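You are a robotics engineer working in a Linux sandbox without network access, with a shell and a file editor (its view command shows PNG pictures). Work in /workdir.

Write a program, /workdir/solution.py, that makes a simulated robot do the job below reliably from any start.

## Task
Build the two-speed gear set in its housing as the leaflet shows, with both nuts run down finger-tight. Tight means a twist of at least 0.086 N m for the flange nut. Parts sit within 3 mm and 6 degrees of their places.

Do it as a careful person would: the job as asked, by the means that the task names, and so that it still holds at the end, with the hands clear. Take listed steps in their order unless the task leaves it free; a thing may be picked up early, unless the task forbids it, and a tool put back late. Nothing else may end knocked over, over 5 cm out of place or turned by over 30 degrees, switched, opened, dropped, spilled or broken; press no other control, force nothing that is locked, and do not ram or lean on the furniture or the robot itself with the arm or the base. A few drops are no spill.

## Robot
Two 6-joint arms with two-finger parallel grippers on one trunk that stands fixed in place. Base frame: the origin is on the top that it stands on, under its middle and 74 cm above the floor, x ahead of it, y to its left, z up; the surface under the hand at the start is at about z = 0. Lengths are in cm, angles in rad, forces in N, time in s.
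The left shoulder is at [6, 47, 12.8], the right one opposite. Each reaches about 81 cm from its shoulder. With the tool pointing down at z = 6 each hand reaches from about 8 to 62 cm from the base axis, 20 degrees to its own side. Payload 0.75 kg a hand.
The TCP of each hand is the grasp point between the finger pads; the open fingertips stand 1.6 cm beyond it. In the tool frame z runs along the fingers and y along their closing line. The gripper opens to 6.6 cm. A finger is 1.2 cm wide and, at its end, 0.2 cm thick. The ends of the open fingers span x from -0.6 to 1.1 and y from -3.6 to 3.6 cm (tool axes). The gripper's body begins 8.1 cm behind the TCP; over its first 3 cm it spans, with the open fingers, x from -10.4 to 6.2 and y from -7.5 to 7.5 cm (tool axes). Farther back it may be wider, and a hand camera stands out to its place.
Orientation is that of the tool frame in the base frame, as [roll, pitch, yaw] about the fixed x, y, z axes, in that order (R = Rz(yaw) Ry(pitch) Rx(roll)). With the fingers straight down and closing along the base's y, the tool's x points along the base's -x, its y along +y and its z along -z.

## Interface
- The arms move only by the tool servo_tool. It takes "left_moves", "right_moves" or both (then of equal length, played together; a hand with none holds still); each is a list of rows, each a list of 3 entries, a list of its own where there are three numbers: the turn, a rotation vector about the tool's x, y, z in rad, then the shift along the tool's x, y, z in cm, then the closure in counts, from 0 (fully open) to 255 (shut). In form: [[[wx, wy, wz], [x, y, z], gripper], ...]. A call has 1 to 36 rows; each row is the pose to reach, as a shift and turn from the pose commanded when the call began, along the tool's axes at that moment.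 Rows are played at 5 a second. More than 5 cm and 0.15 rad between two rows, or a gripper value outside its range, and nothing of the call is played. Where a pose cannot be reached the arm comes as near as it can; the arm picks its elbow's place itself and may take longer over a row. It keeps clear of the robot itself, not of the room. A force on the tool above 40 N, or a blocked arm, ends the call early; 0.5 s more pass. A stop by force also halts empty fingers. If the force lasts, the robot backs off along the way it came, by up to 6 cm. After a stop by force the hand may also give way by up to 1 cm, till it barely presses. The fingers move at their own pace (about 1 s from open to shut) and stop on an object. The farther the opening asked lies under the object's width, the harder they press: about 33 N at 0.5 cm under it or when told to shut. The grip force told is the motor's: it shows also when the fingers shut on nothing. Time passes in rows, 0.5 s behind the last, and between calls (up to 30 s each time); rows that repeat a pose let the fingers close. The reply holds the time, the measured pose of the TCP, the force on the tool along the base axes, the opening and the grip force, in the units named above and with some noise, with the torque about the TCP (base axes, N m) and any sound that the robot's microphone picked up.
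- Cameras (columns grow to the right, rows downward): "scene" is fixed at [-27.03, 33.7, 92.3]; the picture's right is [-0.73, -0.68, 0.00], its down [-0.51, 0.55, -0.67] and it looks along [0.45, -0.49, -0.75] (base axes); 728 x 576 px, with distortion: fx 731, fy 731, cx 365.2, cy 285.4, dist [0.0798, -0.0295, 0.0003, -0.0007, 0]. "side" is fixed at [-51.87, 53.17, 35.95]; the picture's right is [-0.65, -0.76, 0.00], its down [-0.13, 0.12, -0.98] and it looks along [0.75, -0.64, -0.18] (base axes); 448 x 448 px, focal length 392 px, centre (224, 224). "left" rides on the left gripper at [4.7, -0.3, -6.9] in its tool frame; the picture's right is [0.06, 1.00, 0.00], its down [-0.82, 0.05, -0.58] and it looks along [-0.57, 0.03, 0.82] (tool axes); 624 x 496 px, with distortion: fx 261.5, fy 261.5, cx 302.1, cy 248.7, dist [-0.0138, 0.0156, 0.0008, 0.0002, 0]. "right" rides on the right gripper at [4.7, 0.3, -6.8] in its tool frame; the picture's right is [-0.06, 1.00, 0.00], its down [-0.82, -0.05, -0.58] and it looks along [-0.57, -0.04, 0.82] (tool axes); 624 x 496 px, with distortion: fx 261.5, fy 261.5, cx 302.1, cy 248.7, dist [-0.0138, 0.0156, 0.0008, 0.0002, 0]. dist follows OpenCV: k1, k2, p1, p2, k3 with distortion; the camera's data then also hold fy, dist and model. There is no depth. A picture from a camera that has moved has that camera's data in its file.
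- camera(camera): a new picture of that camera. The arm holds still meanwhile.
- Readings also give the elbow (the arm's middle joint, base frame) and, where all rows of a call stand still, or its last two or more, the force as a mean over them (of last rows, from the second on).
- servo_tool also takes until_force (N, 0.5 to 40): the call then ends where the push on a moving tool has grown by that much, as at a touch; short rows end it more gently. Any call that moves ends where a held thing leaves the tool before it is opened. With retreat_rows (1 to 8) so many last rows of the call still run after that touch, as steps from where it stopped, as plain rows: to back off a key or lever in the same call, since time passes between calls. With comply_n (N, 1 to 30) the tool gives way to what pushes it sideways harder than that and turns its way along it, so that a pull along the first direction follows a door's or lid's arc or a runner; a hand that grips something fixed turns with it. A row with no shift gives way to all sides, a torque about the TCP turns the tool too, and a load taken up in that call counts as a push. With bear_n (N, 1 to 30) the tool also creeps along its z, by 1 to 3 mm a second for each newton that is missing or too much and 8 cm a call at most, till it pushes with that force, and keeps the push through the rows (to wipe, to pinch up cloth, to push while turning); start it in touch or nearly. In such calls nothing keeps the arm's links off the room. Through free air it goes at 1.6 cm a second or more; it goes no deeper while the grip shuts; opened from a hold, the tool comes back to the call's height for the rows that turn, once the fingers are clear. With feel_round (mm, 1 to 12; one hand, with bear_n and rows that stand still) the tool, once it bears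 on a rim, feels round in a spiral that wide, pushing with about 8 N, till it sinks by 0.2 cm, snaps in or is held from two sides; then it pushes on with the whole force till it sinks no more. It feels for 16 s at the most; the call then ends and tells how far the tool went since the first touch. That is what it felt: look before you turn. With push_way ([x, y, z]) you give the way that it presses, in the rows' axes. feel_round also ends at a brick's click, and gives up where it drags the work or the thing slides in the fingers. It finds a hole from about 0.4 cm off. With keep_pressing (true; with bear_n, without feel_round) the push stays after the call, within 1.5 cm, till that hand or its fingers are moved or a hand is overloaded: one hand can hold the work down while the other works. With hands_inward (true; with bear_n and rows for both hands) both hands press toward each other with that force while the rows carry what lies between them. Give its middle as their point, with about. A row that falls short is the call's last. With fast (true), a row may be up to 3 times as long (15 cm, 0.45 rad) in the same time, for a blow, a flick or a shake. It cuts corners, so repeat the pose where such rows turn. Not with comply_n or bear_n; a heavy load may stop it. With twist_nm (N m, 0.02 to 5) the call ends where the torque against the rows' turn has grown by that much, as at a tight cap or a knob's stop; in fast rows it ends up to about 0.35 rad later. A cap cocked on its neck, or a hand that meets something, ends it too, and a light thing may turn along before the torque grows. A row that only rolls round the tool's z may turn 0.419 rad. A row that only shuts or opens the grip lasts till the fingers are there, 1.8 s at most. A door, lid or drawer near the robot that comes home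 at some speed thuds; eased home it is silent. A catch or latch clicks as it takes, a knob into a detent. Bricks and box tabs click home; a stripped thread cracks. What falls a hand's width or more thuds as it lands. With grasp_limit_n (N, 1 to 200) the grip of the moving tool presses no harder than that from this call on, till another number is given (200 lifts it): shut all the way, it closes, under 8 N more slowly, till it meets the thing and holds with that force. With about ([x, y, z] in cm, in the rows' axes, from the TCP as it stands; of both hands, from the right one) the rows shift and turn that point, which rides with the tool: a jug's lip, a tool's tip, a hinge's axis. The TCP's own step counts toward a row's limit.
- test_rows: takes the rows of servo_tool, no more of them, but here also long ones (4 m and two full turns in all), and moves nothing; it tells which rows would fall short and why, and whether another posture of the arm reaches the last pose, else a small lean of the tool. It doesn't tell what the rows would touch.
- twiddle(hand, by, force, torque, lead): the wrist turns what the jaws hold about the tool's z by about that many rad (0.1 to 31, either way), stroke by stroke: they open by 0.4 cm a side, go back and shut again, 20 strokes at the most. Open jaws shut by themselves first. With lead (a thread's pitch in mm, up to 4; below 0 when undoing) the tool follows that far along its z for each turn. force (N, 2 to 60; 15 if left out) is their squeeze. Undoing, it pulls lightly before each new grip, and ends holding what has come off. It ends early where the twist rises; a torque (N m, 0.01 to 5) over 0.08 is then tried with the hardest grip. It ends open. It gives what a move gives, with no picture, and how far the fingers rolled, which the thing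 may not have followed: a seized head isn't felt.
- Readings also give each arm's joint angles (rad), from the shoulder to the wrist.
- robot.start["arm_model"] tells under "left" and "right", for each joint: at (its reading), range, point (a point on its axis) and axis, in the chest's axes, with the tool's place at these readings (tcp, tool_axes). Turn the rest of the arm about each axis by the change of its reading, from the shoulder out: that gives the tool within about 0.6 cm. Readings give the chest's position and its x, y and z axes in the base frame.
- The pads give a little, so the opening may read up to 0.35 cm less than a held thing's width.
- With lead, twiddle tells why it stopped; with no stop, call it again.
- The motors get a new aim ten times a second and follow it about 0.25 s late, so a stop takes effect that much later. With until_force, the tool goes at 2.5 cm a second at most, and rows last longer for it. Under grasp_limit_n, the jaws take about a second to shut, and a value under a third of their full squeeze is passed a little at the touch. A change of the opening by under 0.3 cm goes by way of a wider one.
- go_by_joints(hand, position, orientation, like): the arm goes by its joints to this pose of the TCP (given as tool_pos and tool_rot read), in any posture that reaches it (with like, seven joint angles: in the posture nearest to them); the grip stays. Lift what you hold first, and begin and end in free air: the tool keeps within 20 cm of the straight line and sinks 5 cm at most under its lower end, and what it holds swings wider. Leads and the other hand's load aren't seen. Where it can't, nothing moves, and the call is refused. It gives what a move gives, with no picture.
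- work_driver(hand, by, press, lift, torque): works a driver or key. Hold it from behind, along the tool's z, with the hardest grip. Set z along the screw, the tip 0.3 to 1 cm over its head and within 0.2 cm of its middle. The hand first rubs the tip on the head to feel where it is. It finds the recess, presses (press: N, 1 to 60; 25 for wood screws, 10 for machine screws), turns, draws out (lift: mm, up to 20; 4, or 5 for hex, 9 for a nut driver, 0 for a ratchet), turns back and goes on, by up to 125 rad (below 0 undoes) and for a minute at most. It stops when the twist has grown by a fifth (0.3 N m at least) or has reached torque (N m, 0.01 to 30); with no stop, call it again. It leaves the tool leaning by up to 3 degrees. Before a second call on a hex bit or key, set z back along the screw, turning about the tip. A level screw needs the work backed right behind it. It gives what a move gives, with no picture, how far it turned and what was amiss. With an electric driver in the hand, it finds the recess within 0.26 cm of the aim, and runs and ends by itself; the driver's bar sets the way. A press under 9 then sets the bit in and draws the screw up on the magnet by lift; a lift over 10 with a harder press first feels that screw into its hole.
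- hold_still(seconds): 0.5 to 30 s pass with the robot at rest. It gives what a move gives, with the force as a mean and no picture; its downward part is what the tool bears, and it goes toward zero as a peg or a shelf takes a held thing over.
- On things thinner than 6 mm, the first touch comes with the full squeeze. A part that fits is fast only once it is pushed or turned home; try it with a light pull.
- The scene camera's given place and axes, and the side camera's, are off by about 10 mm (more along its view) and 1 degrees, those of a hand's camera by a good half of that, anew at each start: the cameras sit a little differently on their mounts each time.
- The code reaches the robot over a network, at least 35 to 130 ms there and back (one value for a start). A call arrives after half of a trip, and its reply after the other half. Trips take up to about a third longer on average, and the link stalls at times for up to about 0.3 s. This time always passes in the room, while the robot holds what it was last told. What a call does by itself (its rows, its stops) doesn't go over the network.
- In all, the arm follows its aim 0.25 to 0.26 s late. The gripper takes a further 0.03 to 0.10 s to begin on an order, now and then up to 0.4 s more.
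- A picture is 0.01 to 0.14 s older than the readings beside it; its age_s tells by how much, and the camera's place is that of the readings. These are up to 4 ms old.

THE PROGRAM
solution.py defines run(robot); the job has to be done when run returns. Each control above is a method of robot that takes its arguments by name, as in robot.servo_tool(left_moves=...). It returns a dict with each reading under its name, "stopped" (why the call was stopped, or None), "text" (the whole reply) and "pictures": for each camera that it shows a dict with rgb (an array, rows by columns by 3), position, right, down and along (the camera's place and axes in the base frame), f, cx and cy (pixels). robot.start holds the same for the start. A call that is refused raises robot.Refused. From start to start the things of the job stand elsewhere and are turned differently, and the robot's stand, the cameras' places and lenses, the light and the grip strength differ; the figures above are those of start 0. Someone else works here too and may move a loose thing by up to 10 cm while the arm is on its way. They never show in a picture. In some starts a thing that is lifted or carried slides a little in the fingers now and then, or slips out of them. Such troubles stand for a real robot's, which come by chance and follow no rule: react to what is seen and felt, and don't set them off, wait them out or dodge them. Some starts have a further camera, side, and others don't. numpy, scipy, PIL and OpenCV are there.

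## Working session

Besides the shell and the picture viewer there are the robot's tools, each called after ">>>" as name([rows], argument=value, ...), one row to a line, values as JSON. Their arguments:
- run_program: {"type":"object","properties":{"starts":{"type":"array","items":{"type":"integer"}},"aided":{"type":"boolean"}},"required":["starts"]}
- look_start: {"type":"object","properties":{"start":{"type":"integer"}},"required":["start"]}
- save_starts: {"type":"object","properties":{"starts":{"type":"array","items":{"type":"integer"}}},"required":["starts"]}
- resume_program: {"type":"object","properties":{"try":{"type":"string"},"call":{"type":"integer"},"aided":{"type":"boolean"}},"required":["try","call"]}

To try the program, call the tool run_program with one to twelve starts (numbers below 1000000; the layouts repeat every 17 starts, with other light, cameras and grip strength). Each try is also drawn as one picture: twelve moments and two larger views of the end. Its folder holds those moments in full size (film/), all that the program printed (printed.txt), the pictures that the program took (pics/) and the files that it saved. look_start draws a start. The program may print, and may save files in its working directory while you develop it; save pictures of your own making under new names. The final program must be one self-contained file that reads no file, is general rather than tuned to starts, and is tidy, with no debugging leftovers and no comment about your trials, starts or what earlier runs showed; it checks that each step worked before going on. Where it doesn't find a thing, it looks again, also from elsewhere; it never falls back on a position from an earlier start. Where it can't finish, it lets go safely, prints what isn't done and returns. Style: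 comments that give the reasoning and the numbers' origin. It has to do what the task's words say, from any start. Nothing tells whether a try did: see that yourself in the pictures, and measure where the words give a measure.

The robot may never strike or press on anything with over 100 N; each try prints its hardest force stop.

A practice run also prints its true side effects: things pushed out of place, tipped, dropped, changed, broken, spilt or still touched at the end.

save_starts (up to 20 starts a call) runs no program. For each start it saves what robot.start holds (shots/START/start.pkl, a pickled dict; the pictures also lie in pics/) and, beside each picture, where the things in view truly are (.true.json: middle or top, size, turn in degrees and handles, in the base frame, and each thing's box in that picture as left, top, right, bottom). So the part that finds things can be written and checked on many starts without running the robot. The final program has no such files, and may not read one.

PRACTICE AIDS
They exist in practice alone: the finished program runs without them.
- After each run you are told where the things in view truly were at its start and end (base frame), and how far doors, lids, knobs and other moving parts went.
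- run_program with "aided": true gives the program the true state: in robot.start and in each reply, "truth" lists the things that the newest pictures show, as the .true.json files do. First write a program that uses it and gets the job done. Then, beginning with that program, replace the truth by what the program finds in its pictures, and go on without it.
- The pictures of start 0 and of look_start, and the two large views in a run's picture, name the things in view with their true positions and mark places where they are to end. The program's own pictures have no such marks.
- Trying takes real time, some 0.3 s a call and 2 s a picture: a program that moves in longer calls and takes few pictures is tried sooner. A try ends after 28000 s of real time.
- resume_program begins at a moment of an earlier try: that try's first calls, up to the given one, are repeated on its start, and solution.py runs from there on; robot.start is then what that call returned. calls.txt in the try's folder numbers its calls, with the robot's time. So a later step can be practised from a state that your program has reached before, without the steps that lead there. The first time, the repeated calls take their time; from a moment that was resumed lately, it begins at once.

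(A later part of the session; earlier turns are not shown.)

View /workdir/v/a.png

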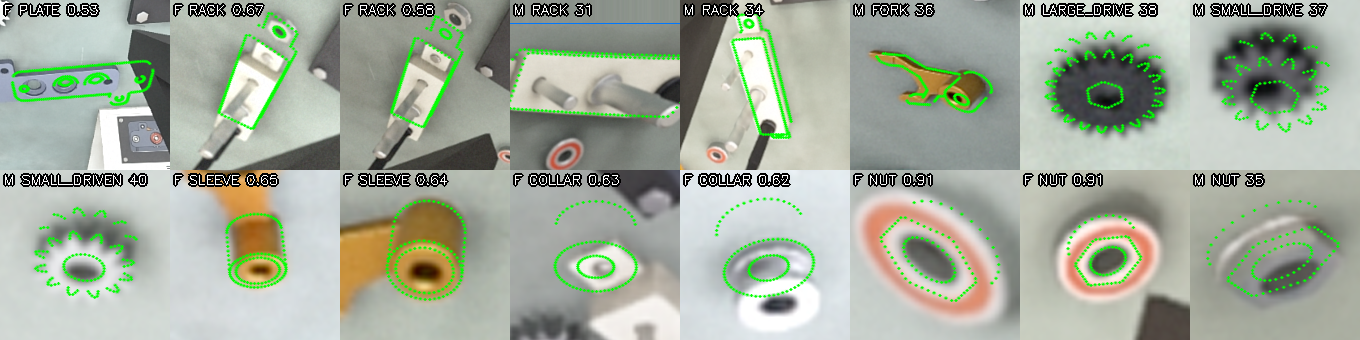

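```bash
cd /workdir && ls && wc -l src/*.py dev/*.py && cat src/a_geom.py src/b_shape.py
```

```text
build.py
dev
lg
mont.py
pics
runs
shots
solution.py
src
start0
t.py
t2.py
v
x.py
    91 src/a_geom.py
   130 src/b_shape.py
   223 src/c_parts.py
   201 src/d_view.py
   265 src/e_arm.py
   243 src/f_bench.py
   277 src/g_job.py
    29 dev/ba.py
    86 dev/base.py
    31 dev/cal0.py
     7 dev/calls.py
    43 dev/det.py
    25 dev/det2.py
    17 dev/hmodel.py
    69 dev/hook.py
    16 dev/kin.py
    24 dev/lag.py
    52 dev/lib.py
    12 dev/mont.py
    69 dev/old_a.py
   104 dev/old_b.py
    21 dev/show.py
     3 dev/sub.py
     7 dev/truth.py
    79 dev/vis0.py
  2124 total
import itertools
from collections import namedtuple

import cv2
import numpy as np
from scipy.optimize import least_squares
from scipy.spatial.transform import Rotation

# ---------------------------------------------------------------------------
# Poses: 4 x 4 matrices (or stacks of them), in cm and rad
# ---------------------------------------------------------------------------

norm, inv, PI = np.linalg.norm, np.linalg.inv, np.pi
X, Y, Z = range(3)
UP = np.array([0.0, 0.0, 1.0])


class Trouble(Exception):
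    """A step did not work out; the message says what was seen."""


def shift(x=0.0, y=0.0, z=0.0):
    m = np.eye(4)
    m[:3, 3] = x, y, z
    return m


def about(axis, angle):
    i, j = (axis + 1) % 3, (axis + 2) % 3
    m = np.zeros(np.shape(angle) + (4, 4)) + np.eye(4)
    m[..., i, i] = m[..., j, j] = np.cos(angle)
    m[..., j, i], m[..., i, j] = np.sin(angle), -np.sin(angle)
    return m


def turn(vector):
    m = np.eye(4)
    m[:3, :3] = cv2.Rodrigues(np.array(vector, float))[0]
    return m


def step(six):
    """The move [shift, rotation vector] as a pose."""
    return shift(*six[:3]) @ turn(six[3:])


def between(a, b):
    """The move, in a's axes, that takes pose a to pose b."""
    m = inv(a) @ b
    turns = Rotation.from_matrix(m[..., :3, :3].reshape(-1, 3, 3)).as_rotvec()
    return np.concatenate([m[..., :3, 3], turns.reshape(m.shape[:-2] + (3,))], -1)


def restate(pose):
    """The matrix that rewrites a small move of the outer frame in the axes of pose."""
    back = pose[:3, :3].T
    return np.block([[back, back @ np.cross(np.eye(3), pose[:3, 3]).T], [np.zeros((3, 3)), back]])


def carry(pose, points):
    turned = np.asarray(points, float) @ np.swapaxes(pose[..., :3, :3], -1, -2)
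    return turned + (pose[:3, 3] if pose.ndim == 2 else pose[..., None, :3, 3])


def yaw_of(pose):
    return np.arctan2(pose[1, 0] - pose[0, 1], pose[0, 0] + pose[1, 1])


def tilt_of(pose):
    return np.arccos(np.clip(pose[2, 2], -1, 1))


def apart(a, b):
    """Distance between two poses as seen from above."""
    return norm(a[:2, 3] - b[:2, 3])


def wrap(angle, period=2 * PI):
    return (angle + period / 2) % period - period / 2


def unit(v):
    return v / np.maximum(norm(v, axis=-1, keepdims=True), 1e-9)


def doubt(side, height, tilt, yaw, pivot=0.0):
    """Covariance of a pose from standard deviations; it tilts about the height pivot."""
    to_foot = restate(shift(z=-pivot))
    return to_foot @ np.diag(np.square([side, side, height, tilt, tilt, yaw])) @ to_foot.T


# ---------------------------------------------------------------------------
# Shapes: every part is a stack of flat outlines drawn out along its z
# ---------------------------------------------------------------------------

def circle(radius, x=0.0, y=0.0, corners=48):
    a = (np.arange(corners) + 0.5) * 2 * PI / corners
    return np.c_[x + radius * np.cos(a), y + radius * np.sin(a)]


def hexagon(flats, x=0.0, y=0.0):
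    """A flat faces along x."""
    return circle(flats / np.sqrt(3), x, y, 6)


def box(x0, x1, y0, y1, radius=0.01):
    a = np.linspace(0, PI / 2, 7)
    middles = [(x1 - radius, y1 - radius), (x0 + radius, y1 - radius),
               (x0 + radius, y0 + radius), (x1 - radius, y0 + radius)]
    return np.vstack([m + radius * np.c_[np.cos(a + k * PI / 2), np.sin(a + k * PI / 2)]
                      for k, m in enumerate(middles)])


def along(outline, count):
    """Evenly spread points of a closed outline, and its directions there."""
    sides = np.roll(outline, -1, 0) - outline
    ends = np.r_[0, np.cumsum(norm(sides, axis=1))]
    at = (np.arange(count) + 0.5) * ends[-1] / count
    i = np.searchsorted(ends, at) - 1
    return outline[i] + unit(sides[i]) * (at - ends[i])[:, None], unit(sides[i])


class Slab:
    """An outline with holes, between two heights."""
    CELL = 0.025

    def __init__(self, outline, z0, z1, holes=()):
        self.outline = outline
        self.low, self.high = np.r_[outline.min(0), z0], np.r_[outline.max(0), z1]
        size = (self.high - self.low)[:2]
        self.filled = np.zeros((size[::-1] / self.CELL).astype(int) + 2, np.uint8)
        for line, value in [(outline, 1)] + [(hole, 0) for hole in holes]:
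            cells = np.rint((line - self.low[:2]) / self.CELL).astype(np.int32)
            cv2.fillPoly(self.filled, [cells], value)
        # As an obstacle it is a box, its corners rounded to give the area of its hull.
        hull = cv2.contourArea(cv2.convexHull(outline.astype(np.float32)))
        self.corner = min(np.sqrt(max(size.prod() - hull, 0) / (4 - PI)), size.min() / 2)

    def blocks(self, points, eye):
        ray = eye - points
        ray[ray == 0] = 1e-9
        a, b = (self.low - points) / ray, (self.high - points) / ray
        # The first millimetre of a ray is left out, or edges would hide themselves.
        enter = np.maximum(np.minimum(a, b).max(1), 0.1 / norm(ray, axis=1))
        leave = np.minimum(np.maximum(a, b).min(1), 1)
        hit = enter < leave
        if hit.any():
            t = np.linspace(enter[hit], leave[hit], 12)[..., None]
            cells = np.rint((points[hit] + t * ray[hit] - self.low) / self.CELL).astype(int)
            hit[hit] = self.filled[cells[..., 1], cells[..., 0]].any(0)
        return hit

    def distance(self, points):
        """Everything under the slab counts as solid too."""
        out = np.maximum(self.low - points, points - self.high)[..., :2] + self.corner
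        side = norm(np.maximum(out, 0), axis=-1) + np.minimum(out.max(-1), 0) - self.corner
        return np.maximum(side, points[..., 2] - self.high[2])


NEAR, FAR, ROUND = 1, -1, 0


class Shape:
    """Slabs, and those edges of them that show in a picture. The origin is at the foot.

    face: the height at which most edges lie; fold: how often it repeats in a turn (0: round).
    """

    def __init__(self, face=0.0, fold=1):
        self.face, self.fold = face, fold
        self.slabs, self.walls = [], []
        self.points, self.ways, self.sides = np.zeros((0, 3)), np.zeros((0, 3)), np.zeros(0)
        self.radius = self.height = 0.0

    def slab(self, outline, z0, z1, *holes):
        self.slabs.append(Slab(outline, z0, z1, holes))
        self.radius = max(self.radius, norm(outline, axis=1).max())
        self.height = max(self.height, z1)

    def edge(self, points, ways, side=ROUND):
        self.points = np.vstack([self.points, points])
        self.ways = np.vstack([self.ways, np.broadcast_to(ways, points.shape)])
        self.sides = np.r_[self.sides, np.full(len(points), side)]

    def line(self, a, b, count):
        self.edge(np.linspace(a, b, count + 4)[2:-2], unit(np.subtract(b, a)))

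    def rim(self, outline, z, count, side=ROUND, keep=None):
        """A level edge with the material on its left; side tells which half shows well."""
        points, ways = along(outline, count)
        kept = keep(*points.T) if keep else slice(None)
        self.edge(np.insert(points[kept], 2, z, 1), np.insert(ways[kept], 2, 0, 1), side)

    def wall(self, outline, z0, z1, count):
        """A convex upright wall: its two outermost lines depend on the viewer."""
        self.walls.append((outline, np.linspace(z0, z1, count + 2)[1:-1]))

    def edges(self, eye):
        """Points and directions of the edges that show from eye."""
        outs = np.cross(self.ways, UP)
        facing = ((eye - self.points) * outs).sum(1) * self.sides >= 0
        points, ways, outs = [self.points[facing]], [self.ways[facing]], [outs[facing]]
        for outline, heights in self.walls:
            rays = (outline - eye[:2]) @ [1, 1j]
            bearing = np.angle(rays * rays.mean().conjugate())
            for i in (bearing.argmin(), bearing.argmax()) if np.ptp(bearing) < 2 else ():
                repeat = np.ones((len(heights), 1))
                points.append(np.c_[repeat * outline[i], heights])
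                ways.append(repeat * UP)
                outs.append(repeat * np.r_[unit(outline[i] - outline.mean(0)), 0])
        points, ways = np.vstack(points), np.vstack(ways)
        shown = ~self.hides(points + 0.05 * np.vstack(outs), eye)
        return points[shown], ways[shown]

    def hides(self, points, eye):
        hidden = np.zeros(len(points), bool)
        for slab in self.slabs:
            hidden |= slab.blocks(points, eye)
        return hidden
```

```bash
cd /workdir && cat src/c_parts.py src/d_view.py
```

```text
# ---------------------------------------------------------------------------
# The parts. All sizes are measured in close pictures of the hand cameras.
# ---------------------------------------------------------------------------

# Axes of the gear set in the housing, whose x runs from the input to the output shaft.
INPUT, OUTPUT, RAIL_AT = (-2.07, 0.0), (2.07, 0.0), (5.48, -3.41)
STUDS = (-7.8, 0.0), (7.8, 0.0)
DECK, BOSS_TOP, PILLAR_TOP, STUD_TOP = 2.6, 5.75, 8.78, 10.72


def housing_shape():
    s = Shape(face=1.18)
    base, block = box(-12.5, 12.5, -6.6, 6.6), box(-9.6, 9.6, -4.98, 3.6, 1.19)
    s.slab(base * 0.995, 0, 1.18)
    s.rim(base, 1.18, 160, FAR)
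    s.rim(base, 0.31, 160, NEAR)
    s.slab(block, 1.18, DECK)
    s.rim(block, DECK, 140)
    for at in itertools.product((-11.5, 11.5), (-5.54, 5.54)):
        s.slab(hexagon(0.92, *at), 1.18, 1.69)
        s.rim(hexagon(0.92, *at), 1.69, 12, FAR)
        s.rim(hexagon(0.92, *at), 1.18, 12, NEAR)
    for at in (INPUT, OUTPUT):
        s.rim(circle(1.69, *at), DECK, 36)
    for at in STUDS:
        pillar, stud = circle(1.05, *at), circle(0.48, *at)
        s.slab(box(at[0] - 0.3, at[0] + 0.3, 0, 2.6), DECK, 4.6)
        s.slab(circle(1.35, *at), DECK, 5.0)
        s.slab(pillar, DECK, PILLAR_TOP)
        s.rim(pillar, PILLAR_TOP, 24)
        s.wall(pillar, 6.3, PILLAR_TOP, 6)
        s.slab(stud, PILLAR_TOP, STUD_TOP)
        s.rim(stud, PILLAR_TOP, 16, NEAR)
        s.wall(stud, PILLAR_TOP, STUD_TOP, 8)
        s.rim(circle(0.41, *at), STUD_TOP, 16, FAR)
    boss = circle(0.97, *RAIL_AT)
    s.slab(boss, DECK, BOSS_TOP)
    s.rim(boss, BOSS_TOP, 24)
    s.wall(boss, DECK, BOSS_TOP, 6)
    s.rim(circle(0.42, *RAIL_AT), BOSS_TOP, 16)
    return s


def rack_shape():
    s = Shape(face=1.8, fold=2)
    block, ears = box(-1.8, 1.8, -6.8, 6.8, 0.3), box(-1.2, 1.2, -9, 9)
    s.slab(block, 0, 1.8)
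    s.rim(block, 1.8, 100)
    s.rim(block, 0.0, 100, NEAR)
    s.slab(ears, 0, 0.3)
    s.rim(ears, 0.3, 120, keep=lambda x, y: abs(y) > 7)
    for y in (-8, 8):
        s.rim(circle(0.45, 0, y), 0.55, 16)
    return s


def bearing_shape():
    s = Shape(face=1.0, fold=0)
    s.slab(circle(1.6), 0, 0.95, circle(0.6))
    s.rim(circle(1.6), 0.93, 48, FAR)
    s.rim(circle(1.6), 0.07, 32, NEAR)
    s.rim(circle(1.36), 1.0, 48)
    s.rim(circle(0.92), 1.0, 36)
    s.rim(circle(0.6)[::-1], 0.92, 24)
    return s


def gear_shape(teeth, root, tip, bore):
    s = Shape(face=1.3, fold=np.gcd(teeth, 6 if len(bore) == 6 else 0))
    flank = np.array([(root, 0.2), ((root + tip) / 2, 0.19), (tip, 0.07)])
    tooth = np.r_[flank * [1, -1], flank[::-1]] @ [1, 1j]
    ring = np.outer(np.exp(2j * PI * np.arange(teeth) / teeth), tooth).ravel()
    outline = np.c_[ring.real, ring.imag]
    s.slab(outline, 0.1, 1.3, bore)
    s.slab(circle(1.1), 0, 1.4, bore)
    for z, side in (1.3, ROUND), (0.1, NEAR):
        s.rim(outline, z, 11 * teeth, side, keep=lambda x, y: np.hypot(x, y) > root + 0.2)
    s.rim(bore[::-1], 1.4, 30)
    return s


def sleeve_shape():
    s = Shape(face=2.0, fold=0)
    s.slab(circle(1.1), 0, 2, circle(0.85))
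    s.rim(circle(1.1), 1.98, 48)
    s.rim(circle(0.85)[::-1], 1.98, 36)
    s.rim(circle(1.1), 0.03, 48, NEAR)
    s.wall(circle(1.1), 0, 2, 8)
    return s


def collar_shape():
    s = Shape(face=2.0, fold=0)
    for radius, z0, z1 in (1.6, 0, 0.7), (1.2, 0.7, 1.3), (1.6, 1.3, 2):
        s.slab(circle(radius), z0, z1, circle(0.71))
    s.rim(circle(1.6), 1.97, 60)
    s.rim(circle(0.71)[::-1], 1.95, 36)
    s.rim(circle(1.6), 0.03, 40, NEAR)
    return s


def nut_shape():
    s = Shape(face=1.0, fold=6)
    s.slab(circle(1.04), 0, 0.2, circle(0.53))
    s.slab(hexagon(1.745), 0, 1, circle(0.53))
    s.rim(hexagon(1.745), 0.98, 48)
    s.rim(circle(0.53)[::-1], 0.97, 30)
    s.rim(circle(1.04), 0.05, 30, NEAR)
    return s


def shaft_shape(body, fold):
    s = Shape(face=8.2, fold=fold)
    journal, shoulder = circle(0.58), circle(0.98)
    for outline, z0, z1 in (journal, 0, 8.05), (shoulder, 0.9, 1.3), (body, 1.3, 6.05):
        s.slab(outline, z0, z1)
    s.rim(shoulder, 0.92, 40, NEAR)
    s.rim(shoulder, 1.28, 40, FAR)
    s.wall(body, 1.3, 6.05, 16)
    s.wall(journal, 6.05, 8.05, 8)
    s.rim(journal, 8.05, 28, FAR)
    s.rim(circle(0.43), 8.2, 20, NEAR)
    for corner in body[:fold]:
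        s.line([*corner, 1.3], [*corner, 6.05], 16)
    return s


def rail_shape():
    s = Shape(face=6.8, fold=0)
    s.slab(circle(0.39), 0, 6.72)
    s.wall(circle(0.39), 0.1, 6.7, 26)
    s.rim(circle(0.39), 0.1, 16, NEAR)
    s.rim(circle(0.39), 6.72, 24, FAR)
    s.rim(circle(0.3), 6.8, 20, NEAR)
    return s


def fork_shape():
    """The origin is under the boss, and the prongs point along -x."""
    s = Shape(face=0.52)
    half = np.array([(-0.6, 0.68), (-3.1, 1.02), (-4.01, 1.85), (-5.58, 1.85), (-5.58, 1.5),
                     (-5.13, 1.28), (-4.31, 1.28), (-3.57, 0.55)])
    blade, boss = np.r_[half, half[::-1] * [1, -1]], circle(0.99)
    s.slab(blade, 0, 0.52)
    s.rim(blade, 0.52, 130, FAR, keep=lambda x, y: x < -0.9)
    s.rim(blade, 0.02, 130, NEAR, keep=lambda x, y: x < -0.9)
    s.slab(boss, 0, 2.4, circle(0.43))
    s.rim(boss, 2.38, 36, FAR)
    s.rim(boss, 0.02, 36, NEAR, keep=lambda x, y: x > -0.6)
    s.wall(boss, 0.5, 2.4, 8)
    s.rim(circle(0.43)[::-1], 2.33, 20)
    return s


def plate_shape():
    s = Shape(face=1.0)
    bar, tab = box(-9.2, 9.2, -2.3, 2.3, 1.2), box(4.28, 6.68, -4.6, -1.4, 0.8)
    holes = [circle(0.53, *at) for at in STUDS] + [circle(0.47, *RAIL_AT)]
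    pockets = [circle(1.62, *at) for at in (INPUT, OUTPUT)]
    bores = [circle(0.9, *at) for at in (INPUT, OUTPUT)]
    s.slab(bar, 0, 0.6, *holes, *bores)
    s.slab(bar, 0.6, 1, *holes, *pockets)
    s.slab(tab, 0, 1, *holes)
    for z, side in (1.0, FAR), (0.0, NEAR):
        s.rim(bar, z, 150, side, keep=lambda x, y: (y > 0) | (abs(x - 5.48) > 1.3))
        s.rim(tab, z, 40, side, keep=lambda x, y: y < -2.4)
    for hole in holes:
        s.rim(hole[::-1], 0.93, 20)
    for pocket, bore in zip(pockets, bores):
        s.rim(pocket[::-1], 0.93, 36, FAR)
        s.rim(bore[::-1], 0.6, 24, FAR)
        s.rim(bore[::-1], 0.0, 24, NEAR)
    return s


def post_shape(*steps):
    s = Shape()
    for radius, height in steps:
        s.slab(circle(radius), 0, height)
    return s


def kind(shape, name, colour, patch, width=0.0, grip_height=0.0, grips=24, first_grip=0.0):
    """Add what tells a part from the others, and how it is held.

    patch: points of its face that have its colour. The fingertips take it at grip_height,
    where it is that wide, from one of so many evenly spread headings.
    """
    shape.name, shape.colour, shape.patch = name, colour, np.insert(patch, 2, shape.face, 1)
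    shape.width, shape.grip_height = width, grip_height
    shape.headings = first_grip + np.arange(grips) * 2 * PI / grips
    return shape


SMALL, LARGE = (12, 1.26, 1.88), (18, 2.08, 2.71)
HOUSING = housing_shape()
RACK = kind(rack_shape(), "shaft rack", "bright", box(-1.4, 1.4, -6.3, 6.3, 1.3))
BEARING = kind(bearing_shape(), "ball bearing", "red", circle(1.14), 3.2, 0.45)
INPUT_SHAFT = kind(shaft_shape(hexagon(1.31), 6), "input shaft", "dark", circle(0.2), 1.16, 6.5)
OUTPUT_SHAFT = kind(shaft_shape(circle(0.685), 0), "output shaft", "bright", circle(0.2), 1.16, 6.5)
SMALL_DRIVE = kind(gear_shape(*SMALL, hexagon(1.52)), "small drive gear", "dark",
                   circle(1.05), 3.76, 0.3, 12)
SMALL_DRIVEN = kind(gear_shape(*SMALL, circle(0.76)), "small driven gear", "bright",
                    circle(1.05), 3.76, 0.3, 12)
LARGE_DRIVE = kind(gear_shape(*LARGE, hexagon(1.52)), "large drive gear", "dark",
                   circle(1.6), 5.4, 0.4, 18)
LARGE_DRIVEN = kind(gear_shape(*LARGE, circle(0.76)), "large driven gear", "bright",
                    circle(1.6), 5.4, 0.4, 18)
SLEEVE = kind(sleeve_shape(), "spacer sleeve", "bronze", circle(0.97), 2.2, 0.9)
COLLAR = kind(collar_shape(), "shift collar", "bright", circle(1.15), 3.2, 1.2)
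FORK = kind(fork_shape(), "shift fork", "bronze", box(-3.2, -1.5, -0.4, 0.4, 0.3), 1.98, 1.0)
RAIL = kind(rail_shape(), "shift rail", "bright", circle(0.15), 0.78, 5.6)
PLATE = kind(plate_shape(), "bearing plate", "dark", box(-6, 6, -1.95, 1.95, 1.9), 4.6, 0.3, 2)
NUT = kind(nut_shape(), "flange nut", "bright", circle(0.72), 1.745, 0.35, 6, PI / 6)
# The robot's own camera post and the feet of its arms, with some room to spare.
POST, ARM_FOOT = post_shape((5.5, 8), (4, 90)), post_shape((10, 2), (7, 17))


class Thing:
    def __init__(self, shape, pose):
        self.shape, self.pose = shape, pose


# ---------------------------------------------------------------------------
# Pictures: a shape is found by laying its edges over the edges of the picture
# ---------------------------------------------------------------------------

# share: the part of the edges in view that were found; count: how many were in view;
# weight: the inverse covariance that the picture alone gives the pose.
Fit = namedtuple("Fit", "pose share count weight")


def sample(image, pixels, how=cv2.INTER_LINEAR):
    return cv2.remap(image, pixels.astype(np.float32), None, how)


class View:
    """A picture, the pose of its camera, and the known things that may hide others."""

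    def __init__(self, picture, things=()):
        self.focal = np.array([picture["f"], picture.get("fy", picture["f"])])
        self.centre = np.array([picture["cx"], picture["cy"]])
        self.lens = np.array(picture.get("dist", np.zeros(5)), float)
        self.pose = shift(*picture["position"])
        axes = np.array([picture["right"], picture["down"], picture["along"]]).T
        self.pose[:3, :3] = Rotation.from_matrix(axes).as_matrix()
        self.things = list(things)
        self.image = cv2.GaussianBlur(np.asarray(picture["rgb"], np.float32), (0, 0), 0.7)
        self.slope_x = cv2.Scharr(self.image, -1, 1, 0, scale=1 / 32)
        self.slope_y = cv2.Scharr(self.image, -1, 0, 1, scale=1 / 32)
        self.grain = np.median(norm(self.slope_x[::3, ::3], axis=2))
        self.free = np.zeros(self.image.shape[:2], np.uint8)
        self.free[4:-4, 4:-4] = 1

    def pixels(self, points):
        seen = carry(inv(self.pose), points)
        depth = np.maximum(seen[..., 2], 0.3)
        x, y = np.clip(seen[..., 0] / depth, -20, 20), np.clip(seen[..., 1] / depth, -20, 20)
        k1, k2, p1, p2, k3 = self.lens
        r = np.minimum(x * x + y * y, 3)
        bend = 1 + r * (k1 + r * (k2 + r * k3))
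        bent = np.stack([x * bend + 2 * p1 * x * y + p2 * (r + 2 * x * x),
                         y * bend + 2 * p2 * x * y + p1 * (r + 2 * y * y)], -1)
        return bent * self.focal + self.centre

    def cover(self, corners, margin=4):
        """Leave out what lies behind the convex body with these corners."""
        hull = cv2.convexHull(np.rint(self.pixels(corners)).astype(np.int32))
        cv2.fillConvexPoly(self.free, hull, 0)
        cv2.polylines(self.free, [hull], True, 0, 2 * margin)

    def shows(self, points, but=None):
        """Which points are in sight; the thing of shape and pose `but` hides none."""
        if not len(points):
            return np.zeros(0, bool)
        shown = sample(self.free, self.pixels(points)[None], cv2.INTER_NEAREST)[0] > 0
        for thing in self.things:
            if not (but and thing.shape is but[0] and apart(thing.pose, but[1]) < 2):
                local = inv(thing.pose)
                shown[shown] = ~thing.shape.hides(carry(local, points[shown]),
                                                  (local @ self.pose)[:3, 3])
        return shown

    def tint(self, points, but=None):
        """Median colour at those points in sight, as logarithms: green, red and blue over green."""
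        points = points[self.shows(points, but)]
        if not len(points):
            return np.full(3, np.nan)
        red, green, blue = np.log(sample(self.image, self.pixels(points)[None])[0] + 3).T
        return np.median([green, red - green, blue - green], 1)

    def edges(self, shape, pose):
        points, ways = shape.edges((inv(pose) @ self.pose)[:3, 3])
        shown = self.shows(carry(pose, points), (shape, pose))
        return points[shown], ways[shown]

    def project(self, pose, points, ways):
        """Pixels of edge points, the normals there, and how far moves of pose shift them."""
        pixels = self.pixels(carry(pose, points))
        tangents = unit(self.pixels(carry(pose, points + 0.02 * ways)) - pixels)
        normals = np.c_[tangents[:, 1], -tangents[:, 0]]
        relative = inv(self.pose) @ pose
        seen = carry(relative, points)
        pull = normals * self.focal / seen[:, 2:]
        pull = np.c_[pull, -(pull * seen[:, :2]).sum(1) / seen[:, 2]] @ relative[:3, :3]
        return pixels, normals, np.c_[pull, np.cross(points, pull)]

    def slopes(self, pixels, normals):
        """Colour change across and along each edge, for a row of pixels to each normal."""
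        gx = sample(self.slope_x, pixels, cv2.INTER_CUBIC)
        gy = sample(self.slope_y, pixels, cv2.INTER_CUBIC)
        nx, ny = normals[:, 0, None, None], normals[:, 1, None, None]
        return norm(gx * nx + gy * ny, axis=2), norm(gy * nx - gx * ny, axis=2)

    def match(self, pixels, normals, reach):
        """How far off the likeliest edge lies along each normal, and how much it counts."""
        offsets = np.arange(-reach - 1, reach + 1.01, 0.5)
        across, lengthwise = self.slopes(pixels[:, None] + normals[:, None] * offsets[:, None],
                                         normals)
        inner = across[:, 1:-1]
        peak = ((inner >= across[:, :-2]) & (inner > across[:, 2:])
                & (inner > 1.5 * lengthwise[:, 1:-1]) & (inner > 3 * self.grain + 0.5))
        merit = peak * np.sqrt(inner) * np.exp(-(offsets[1:-1] / reach) ** 2)
        row, best = np.arange(len(pixels)), merit.argmax(1) + 1
        before, top, after = (across[row, best + k] for k in (-1, 0, 1))
        summit = 0.25 * (after - before) / np.maximum(2 * top - before - after, 1e-6)
        found = peak.any(1)
        return found * (offsets[best] + summit), found * top / (top + 8 * self.grain + 3)

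    def fit(self, shape, pose, spread, reaches=(5, 3, 2, 1.5), expected=None):
        """Robust least squares from pose on; expected and spread are what is known before."""
        expected = pose if expected is None else expected
        prior = inv(spread)
        for reach in reaches:
            points, ways = self.edges(shape, pose)
            if len(points) < 8:
                return Fit(expected, 0.0, 0, np.zeros((6, 6)))
            pixels, normals, moves = self.project(pose, points, ways)
            moves[:, 5] *= shape.fold > 0
            gaps, trust = self.match(pixels, normals, reach)
            change = np.zeros(6)
            for _ in range(4):
                # An edge is good to half a pixel; those that disagree fade out.
                weights = trust / 0.5 ** 2 / (1 + ((gaps - moves @ change) * 4 / reach) ** 2)
                weight = moves.T @ (moves * weights[:, None])
                pull = moves.T @ (weights * gaps) + prior @ between(pose, expected)
                change = np.linalg.solve(weight + prior, pull)
            pose = pose @ step(change)
        share = np.mean((trust > 0) & (abs(gaps - moves @ change) < 1))
        return Fit(pose, share, len(points), weight)

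    def slide(self, shape, pose, reach):
        """Move the shape by up to reach pixels to where it lies best: (merit, pose)."""
        points, ways = self.edges(shape, pose)
        if len(points) < 8:
            return 0.0, pose
        every = len(points) // 120 + 1
        pixels, normals, _ = self.project(pose, points[::every], ways[::every])
        row = np.arange(-reach, reach + 1, 2.0)
        offsets = np.stack(np.meshgrid(row, row), -1).reshape(-1, 2)
        across, lengthwise = self.slopes(pixels[:, None] + offsets, normals)
        merit = (np.maximum(across - lengthwise, 0) / (across + 8)).mean(0)
        ray = carry(inv(self.pose) @ pose, points.mean(0))
        moved = ray / ray[2] + np.r_[offsets[merit.argmax()] / self.focal, 0]
        swing = turn(np.cross(unit(ray), unit(moved)))
        return merit.max(), self.pose @ swing @ inv(self.pose) @ pose

    def hunt(self, shape, pose, spread, tries, reach):
        """A fit from afar: it starts from the best of many poses drawn from the spread."""
        draws = np.random.default_rng(0).multivariate_normal(np.zeros(6), spread, tries)
        draws[0] = 0
        starts = sorted((self.slide(shape, pose @ step(draw), reach) for draw in draws),
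                        key=lambda start: -start[0])
        fits = [self.fit(shape, start, spread, (8, 6, 4, 3, 2, 1.5)[2 * (reach < 16):], pose)
                for _, start in starts[:4]]
        return max([self.fit(shape, pose, spread)] + fits, key=lambda fit: fit.share)


class Plan:
    """A picture redrawn as seen from above, true for things at one height."""

    def __init__(self, view, middle, reach, height, cell):
        self.view, self.cell, self.height = view, cell, height
        row = np.arange(-reach, reach, cell)
        self.corner = np.asarray(middle[:2]) + row[0]
        x, y = np.meshgrid(middle[0] + row, middle[1] + row)
        pixels = view.pixels(np.dstack([x, y, np.full_like(x, height)]))
        blur = 0.4 * cell * view.focal[0] / norm(view.pose[:3, 3] - [*middle[:2], height])
        image = sample(cv2.GaussianBlur(view.image, (0, 0), blur), pixels)
        image -= cv2.GaussianBlur(image, (0, 0), 2.5)  # soft shadows are no edges
        gx, gy = (cv2.Scharr(image, -1, *order, scale=1 / 32) for order in ((1, 0), (0, 1)))
        # Doubling the angle of the slope makes dark-on-light and light-on-dark alike.
        field = np.dstack([(gx * gx - gy * gy).sum(2), 2 * (gx * gy).sum(2)])
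        free = sample(view.free, pixels, cv2.INTER_NEAREST)
        field *= (free / ((gx * gx + gy * gy).sum(2) + (2 * view.grain + 2) ** 2))[..., None]
        self.field = field

    def find(self, shape, count, yaws=None):
        """The best few places of an upright shape: (merit, pose)."""
        level = abs(shape.points[:, 2] - shape.face) < 0.15
        points, ways = (a[level, :2] @ [1, 1j] for a in (shape.points, shape.ways))
        half = int(abs(points).max() / self.cell) + 2
        if yaws is None:
            period = 2 * PI / shape.fold if shape.fold else 1e-3
            yaws = np.linspace(0, period, int(period * half / 1.5) + 1, endpoint=False)
        best, turned = np.zeros((2,) + self.field.shape[:2], np.float32)
        padded = np.pad(self.field, ((half, half), (half, half), (0, 0)))
        for yaw in yaws:
            at, doubled = points * np.exp(1j * yaw) / self.cell, -(ways * np.exp(1j * yaw)) ** 2
            stamp = np.zeros((2 * half + 1, 2 * half + 1, 2), np.float32)
            cells = tuple(np.rint([at.imag + half, at.real + half]).astype(int))
            np.add.at(stamp, cells, np.c_[doubled.real, doubled.imag] / len(points))
            merit = cv2.matchTemplate(padded, stamp, cv2.TM_CCORR)
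            turned[merit > best] = yaw
            best = np.maximum(best, merit)
        found = []
        for _ in range(count):
            _, merit, _, (i, j) = cv2.minMaxLoc(best)
            place = shift(*self.corner + self.cell * np.array([i, j]), self.height - shape.face)
            found.append((merit, place @ about(Z, turned[j, i])))
            cv2.circle(best, (i, j), half // 2, 0, -1)
        return found
```

```bash
cd /workdir && cat src/e_arm.py
```

```text
# ---------------------------------------------------------------------------
# The arms
# ---------------------------------------------------------------------------

# From the task's text and robot.start["arm_model"]: waist, shoulder, elbow and a wrist of
# three joints whose axes meet. The upper arm is cranked against the shoulder's zero.
SHOULDERS = {"left": np.array([6, 47, 12.8]), "right": np.array([6, -47, 12.8])}
UPPER_ARM, FOREARM, HAND, CRANK = 30.585, 30.0, 19.975, 0.19595
JOINT_AXES = Z, Y, Y, Z, Y, Z
DOWN = about(Y, PI)
# Joint ranges less a margin; elbow and wrist also keep away from their straight postures.
LOWEST = np.array([-2.9, -1.6, 0.55, -2.9, 0.3, -2.9])
HIGHEST = np.array([2.9, 1.15, 2.95, 2.9, 2.1, 2.9])
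# Measured between aims and readings: a joint stops short by its friction (rad), the more so
# under load, and yields to that load (both in rad per N m).
FRICTION = np.array([4.8, 3.4, 4.6, 1.7, 1.6, 5.2]) * 1e-3
BINDING = np.array([0, 1.12, 0.77, 1, 1, 0]) * 1e-3
YIELD = np.array([0, 2.35, 2.5, 4.5, 2.4, 0]) * 1e-3
# Play behind the motors, which no reading shows (rad).
PLAY = np.array([1, 1, 1.5, 3, 3, 4]) * 1e-3
# The end of a finger in the tool frame, from the task's text and the hand's own pictures.
FULL_OPEN, TIP_X, TIP_Z = 6.6, 0.2, 1.7


def links(side, joints):
    """The frames of the six joints and of the tool."""
    angles = joints + [0, CRANK, -CRANK, 0, 0, 0]
    frame, frames = shift(*SHOULDERS[side]), []
    for j, length in enumerate((0, UPPER_ARM, FOREARM, 0, 0, HAND)):
        frames.append(frame @ about(JOINT_AXES[j], angles[..., j]))
        frame = frames[-1] @ shift(z=length)
    return frames + [frame]


def posture(side, tool):
    """Joint angles for a tool pose, elbow up; out of reach the elbow comes out straight."""
    wrist = tool[..., :3, 3] - HAND * tool[..., :3, 2] - SHOULDERS[side]
    span = np.clip(norm(wrist, axis=-1), 1, UPPER_ARM + FOREARM - 1e-6)
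    waist = np.arctan2(wrist[..., 1], wrist[..., 0])
    shoulder = (np.arctan2(norm(wrist[..., :2], axis=-1), wrist[..., 2])
                - np.arccos((UPPER_ARM ** 2 + span ** 2 - FOREARM ** 2) / (2 * UPPER_ARM * span)))
    elbow = np.arccos((span ** 2 - UPPER_ARM ** 2 - FOREARM ** 2) / (2 * UPPER_ARM * FOREARM))
    rest = about(Y, -shoulder - elbow) @ about(Z, -waist) @ tool
    return np.stack([waist, shoulder - CRANK, elbow + CRANK,
                     np.arctan2(rest[..., 1, 2], rest[..., 0, 2]),
                     np.arccos(np.clip(rest[..., 2, 2], -1, 1)),
                     np.arctan2(rest[..., 2, 1], -rest[..., 2, 0])], -1)


def gravity(side, joints):
    """Torque of the arm's weight on each joint (N m), for rough masses of its three limbs."""
    frames = links(side, joints)
    torques = np.zeros(np.shape(joints))
    for k, kg, middle in (1, 0.93, [-1.2, 0, 20.7]), (2, 0.85, [0, 0, 18.2]), (5, 0.9, [-0.8, 0, 10]):
        for j in range(k + 1):
            lever = (frames[k] @ [*middle, 1])[..., :3] - frames[j][..., :3, 3]
            twist = np.cross(lever, -0.0981 * kg * UP)
            torques[..., j] += (twist * frames[j][..., :3, JOINT_AXES[j]]).sum(-1)
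    return torques


def finger_edges():
    """The outline of the open fingers as their own camera sees it."""
    s = Shape()
    for side in (-1, 1):
        y = side * FULL_OPEN / 2
        s.line([-0.157, y, TIP_Z], [0.834, y, TIP_Z], 10)
        s.line([-0.157, y, TIP_Z], [-1.243, y + side * 0.306, TIP_Z - 3], 20)
        s.line([0.834, y + side * 0.182, TIP_Z], [1.236, y + side * 1.062, TIP_Z - 2], 20)
    return s


def finger_corners(opening, side, backs):
    """The corners of a finger's cross-sections, so far back from its tip."""
    return np.array([(x, side * (opening / 2 + y), TIP_Z - back) for back in backs
                     for x in (-0.16 - 0.36 * back, 0.83 + 0.2 * back + 0.25 * max(back - 1.5, 0))
                     for y in (0.1 * back, 0.18 + 0.44 * back - 0.15 * max(back - 3, 0))])


def hand_points(opening):
    """Points on the hand's surface: fingers, body, camera and the camera's bracket."""
    sections = np.vstack([finger_corners(opening, side, np.arange(0, 7.1, 0.7))
                          for side in (-1, 1)]).reshape(-1, 2, 2, 3)
    points = [np.linspace(sections[:, 0], sections[:, 1], 4).reshape(-1, 3)]
    for x0, x1, y, z in (-2.5, 2.5, 7.5, -7.3), (3, 6.5, 1.5, -6.3), (-10.5, -4, 2.5, -9.3):
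        points.append(list(itertools.product(np.linspace(x0, x1, 4), np.linspace(-y, y, int(y) + 2),
                                             (z, z - 4))))
    return np.vstack(points)


class Arm:
    """One arm. It is told true poses and makes up for what its readings get wrong."""

    # Expected size of the joints' zero errors, their bending per N m, and the camera's seat.
    TRIM_SPREAD = np.r_[[0.04] * 6, 1e-6, 0.002, 0.002, 0.01, 0.01, 0.01, [0.5] * 3, [0.01] * 3]

    def __init__(self, robot, side):
        self.robot, self.side = robot, side
        self.trim = np.zeros(18)
        self.sightings = []
        self.slack = np.eye(4)
        self.opening = FULL_OPEN
        self.read(robot.hold_still(seconds=0.5))
        self.lose_aim()
        view = View(robot.camera(camera=side)["pictures"][side])
        self.told_mount = inv(links(side, self.joints)[-1]) @ view.pose
        self.fingers = self.view = self.table_tint = None
        self.held = self.hold = None

    def read(self, reply):
        tool = shift(*reply[self.side + "_tool_pos"])
        tool[:3, :3] = Rotation.from_euler("xyz", reply[self.side + "_tool_rot"]).as_matrix()
        self.joints = posture(self.side, tool)
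        self.width = reply[self.side + "_grip_width"]

    def true_tool(self, joints, trim):
        bent = joints + trim[..., :6] + trim[..., 6:12] * gravity(self.side, joints)
        return links(self.side, bent)[-1]

    @property
    def tool(self):
        return self.true_tool(self.joints, self.trim) @ self.slack

    @property
    def mount(self):
        return self.told_mount @ step(self.trim[12:])

    def joints_for(self, tool):
        """The readings at which the tool is truly at that pose."""
        joints = posture(self.side, tool @ inv(self.slack)) - self.trim[:6]
        return joints - self.trim[6:12] * gravity(self.side, joints)

    def margin(self, tool):
        """How far (rad) the joints stay inside their ranges at that pose."""
        joints = self.joints_for(tool)
        return np.minimum(joints - LOWEST, HIGHEST - joints).min(-1)

    def leaned(self, tool, pivot):
        """That pose, its fingers raised away from the shoulder if it is out of reach."""
        outward = pivot - SHOULDERS[self.side]
        facing = shift(*pivot) @ about(Z, np.arctan2(outward[1], outward[0]))
        poses = facing @ about(Y, -np.arange(0, 1.0, 0.03)) @ inv(facing) @ tool
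        return poses[np.argmax(self.joints_for(poses)[:, 2] > LOWEST[2])]

    def spread(self, pose, play=PLAY):
        """Covariance that loose joints give the apparent pose of a thing at rest."""
        frames = links(self.side, self.joints)
        moves = np.array([restate(inv(frames[j]) @ pose)[:, 3 + JOINT_AXES[j]] * play[j]
                          for j in range(6)])
        return moves.T @ moves + doubt(0.02, 0.02, 0.001, 0.001)

    def aim_for(self, joints, drag=0.0):
        """The aim that brings the joints there; drag is the way each is turning, from -1 to 1."""
        load = gravity(self.side, joints)
        return joints + (FRICTION + BINDING * abs(load)) * drag - YIELD * load

    def lose_aim(self):
        """Rows are relative to an aim that cannot be read, so it has to be guessed."""
        self.aim, self.aim_gain = self.aim_for(self.joints), 1.0

    def play(self, aims, **options):
        """Send joint aims as rows, and tell whether they were all played."""
        closure = round(255 * np.clip(1 - self.opening / FULL_OPEN, 0, 1))
        while aims:
            poses = links(self.side, np.array([self.aim] + aims[:36]))[-1]
            shifts, turns = norm(between(poses[:-1], poses[1:]).reshape(-1, 2, 3), axis=2).T
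            # A call stays under half a turn, where a rotation vector would jump.
            count = max(np.searchsorted(np.cumsum(turns), 3.0), 1)
            rows = [[move[3:].tolist(), move[:3].tolist(), closure]
                    for move in between(poses[0], poses[1:count + 1])]
            reply = self.robot.servo_tool(**{self.side + "_moves": rows}, **options,
                                          fast=bool(shifts.max() > 4.9 or turns.max() > 0.148))
            self.read(reply)
            self.aim, aims = aims[count - 1].copy(), aims[count:]
            if reply["stopped"] or "out of reach" in reply["text"]:
                self.lose_aim()
                if "commanded pose is now the measured one" in reply["text"]:
                    self.aim = self.joints.copy()
                return False
        return True

    def line(self, start, end, pace):
        """Poses on the straight way, eased at both ends; pace is the longest row in cm."""
        # The hand must spin the way that its last joint allows, not the shortest way.
        change = posture(self.side, end) - posture(self.side, start)
        spin = change[5] - change[0]
        move = between(start, end @ about(Z, -spin))
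        rows = max(norm(move[:3]) / pace, (norm(move[3:]) + abs(spin)) * 20 / pace)
        count = np.arange(1, int(rows + min(rows, 1)) + 3)
        lengths = np.minimum(np.minimum(count, count[::-1]), 3)
        return [start @ step(move * part) @ about(Z, spin * part)
                for part in np.cumsum(lengths) / lengths.sum()]

    def move(self, *poses, pace=5.0, **how):
        return self.follow([pose for start, end in zip((self.tool,) + poses, poses)
                            for pose in self.line(start, end, pace)], **how)

    def follow(self, way, touching=False, rest=0):
        """One row to each pose, every joint aimed ahead by its friction and its sag."""
        aims, last, drag = [], self.joints, 0.0
        for joints in self.joints_for(np.array(way)):
            drag = np.clip(drag + (joints - last) / 0.0007, -1, 1)
            aims.append(self.aim_for(joints, drag))
            last = joints
        played = self.play(aims + aims[-1:] * rest)
        if played and not touching:
            # In free air, what is left of the way shows the error of the guessed aim.
            self.aim += self.aim_gain * (self.joints - last)
            self.aim_gain = max(self.aim_gain / (1 + self.aim_gain), 0.2)
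        return played

    def grip(self, opening):
        self.opening = opening
        self.play([self.aim_for(self.joints)])

    def holds(self):
        """The pads give, so the opening reads up to 0.35 cm under the part's width."""
        return -0.4 < self.width - self.held.shape.width < 0.3

    def check_hold(self):
        if not self.holds():
            raise Trouble(f"the {self.held.shape.name} is not in the fingers")

    def look(self, things=()):
        view = View(self.robot.camera(camera=self.side)["pictures"][self.side], things)
        self.joints = posture(self.side, view.pose @ inv(self.told_mount))
        self.slack = np.eye(4)
        view.pose = self.tool @ self.mount
        if self.fingers is None and self.width > FULL_OPEN - 0.05:
            self.find_fingers(view)
        for side, backs in itertools.product((-1, 1), ((0, 1.5), (1.5, 3), (3, 7))):
            view.cover(carry(self.tool, finger_corners(self.width, side, backs)))
        return view

    def find_fingers(self, view):
        """The fingertips in the picture tell how the camera sits on the hand."""
        to_tool = restate(inv(self.mount))
        spread = to_tool @ np.diag(self.TRIM_SPREAD[12:] ** 2) @ to_tool.T
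        fit = view.hunt(finger_edges(), self.tool, spread, 16, 40)
        if fit.share > 0.8:
            self.fingers = inv(view.pose) @ fit.pose, fit.weight
            self.trim[12:] = between(self.told_mount, inv(fit.pose) @ view.pose)
            view.pose = self.tool @ self.mount

    def note(self, view, fit):
        """Keep a sighting of the housing for the calibration."""
        weight = inv(self.spread(fit.pose) + inv(fit.weight + 1e-3 * np.eye(6)))
        self.sightings.append((self.joints, inv(view.pose) @ fit.pose, np.linalg.cholesky(weight)))

    def misfit(self, trim, housing):
        """Weighted disagreement of the sightings with a trim and a housing pose."""
        errors = [trim / self.TRIM_SPREAD]
        mount = self.told_mount @ step(trim[12:])
        if self.fingers:
            seen, weight = self.fingers
            weight = inv(inv(weight + 1e-3 * np.eye(6)) + doubt(0.02, 0.05, 0.02, 0.003, TIP_Z))
            errors.append(between(seen, inv(mount)) @ np.linalg.cholesky(weight))
        if self.sightings:
            joints, seen, roots = map(np.array, zip(*self.sightings))
            off = between(seen, inv(self.true_tool(joints, trim) @ mount) @ housing)
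            off = np.einsum("ni,nij->nj", off, roots)
            errors.append((off / (1 + (off ** 2).sum(1, keepdims=True) / 30) ** 0.25).ravel())
        return np.concatenate(errors)
```

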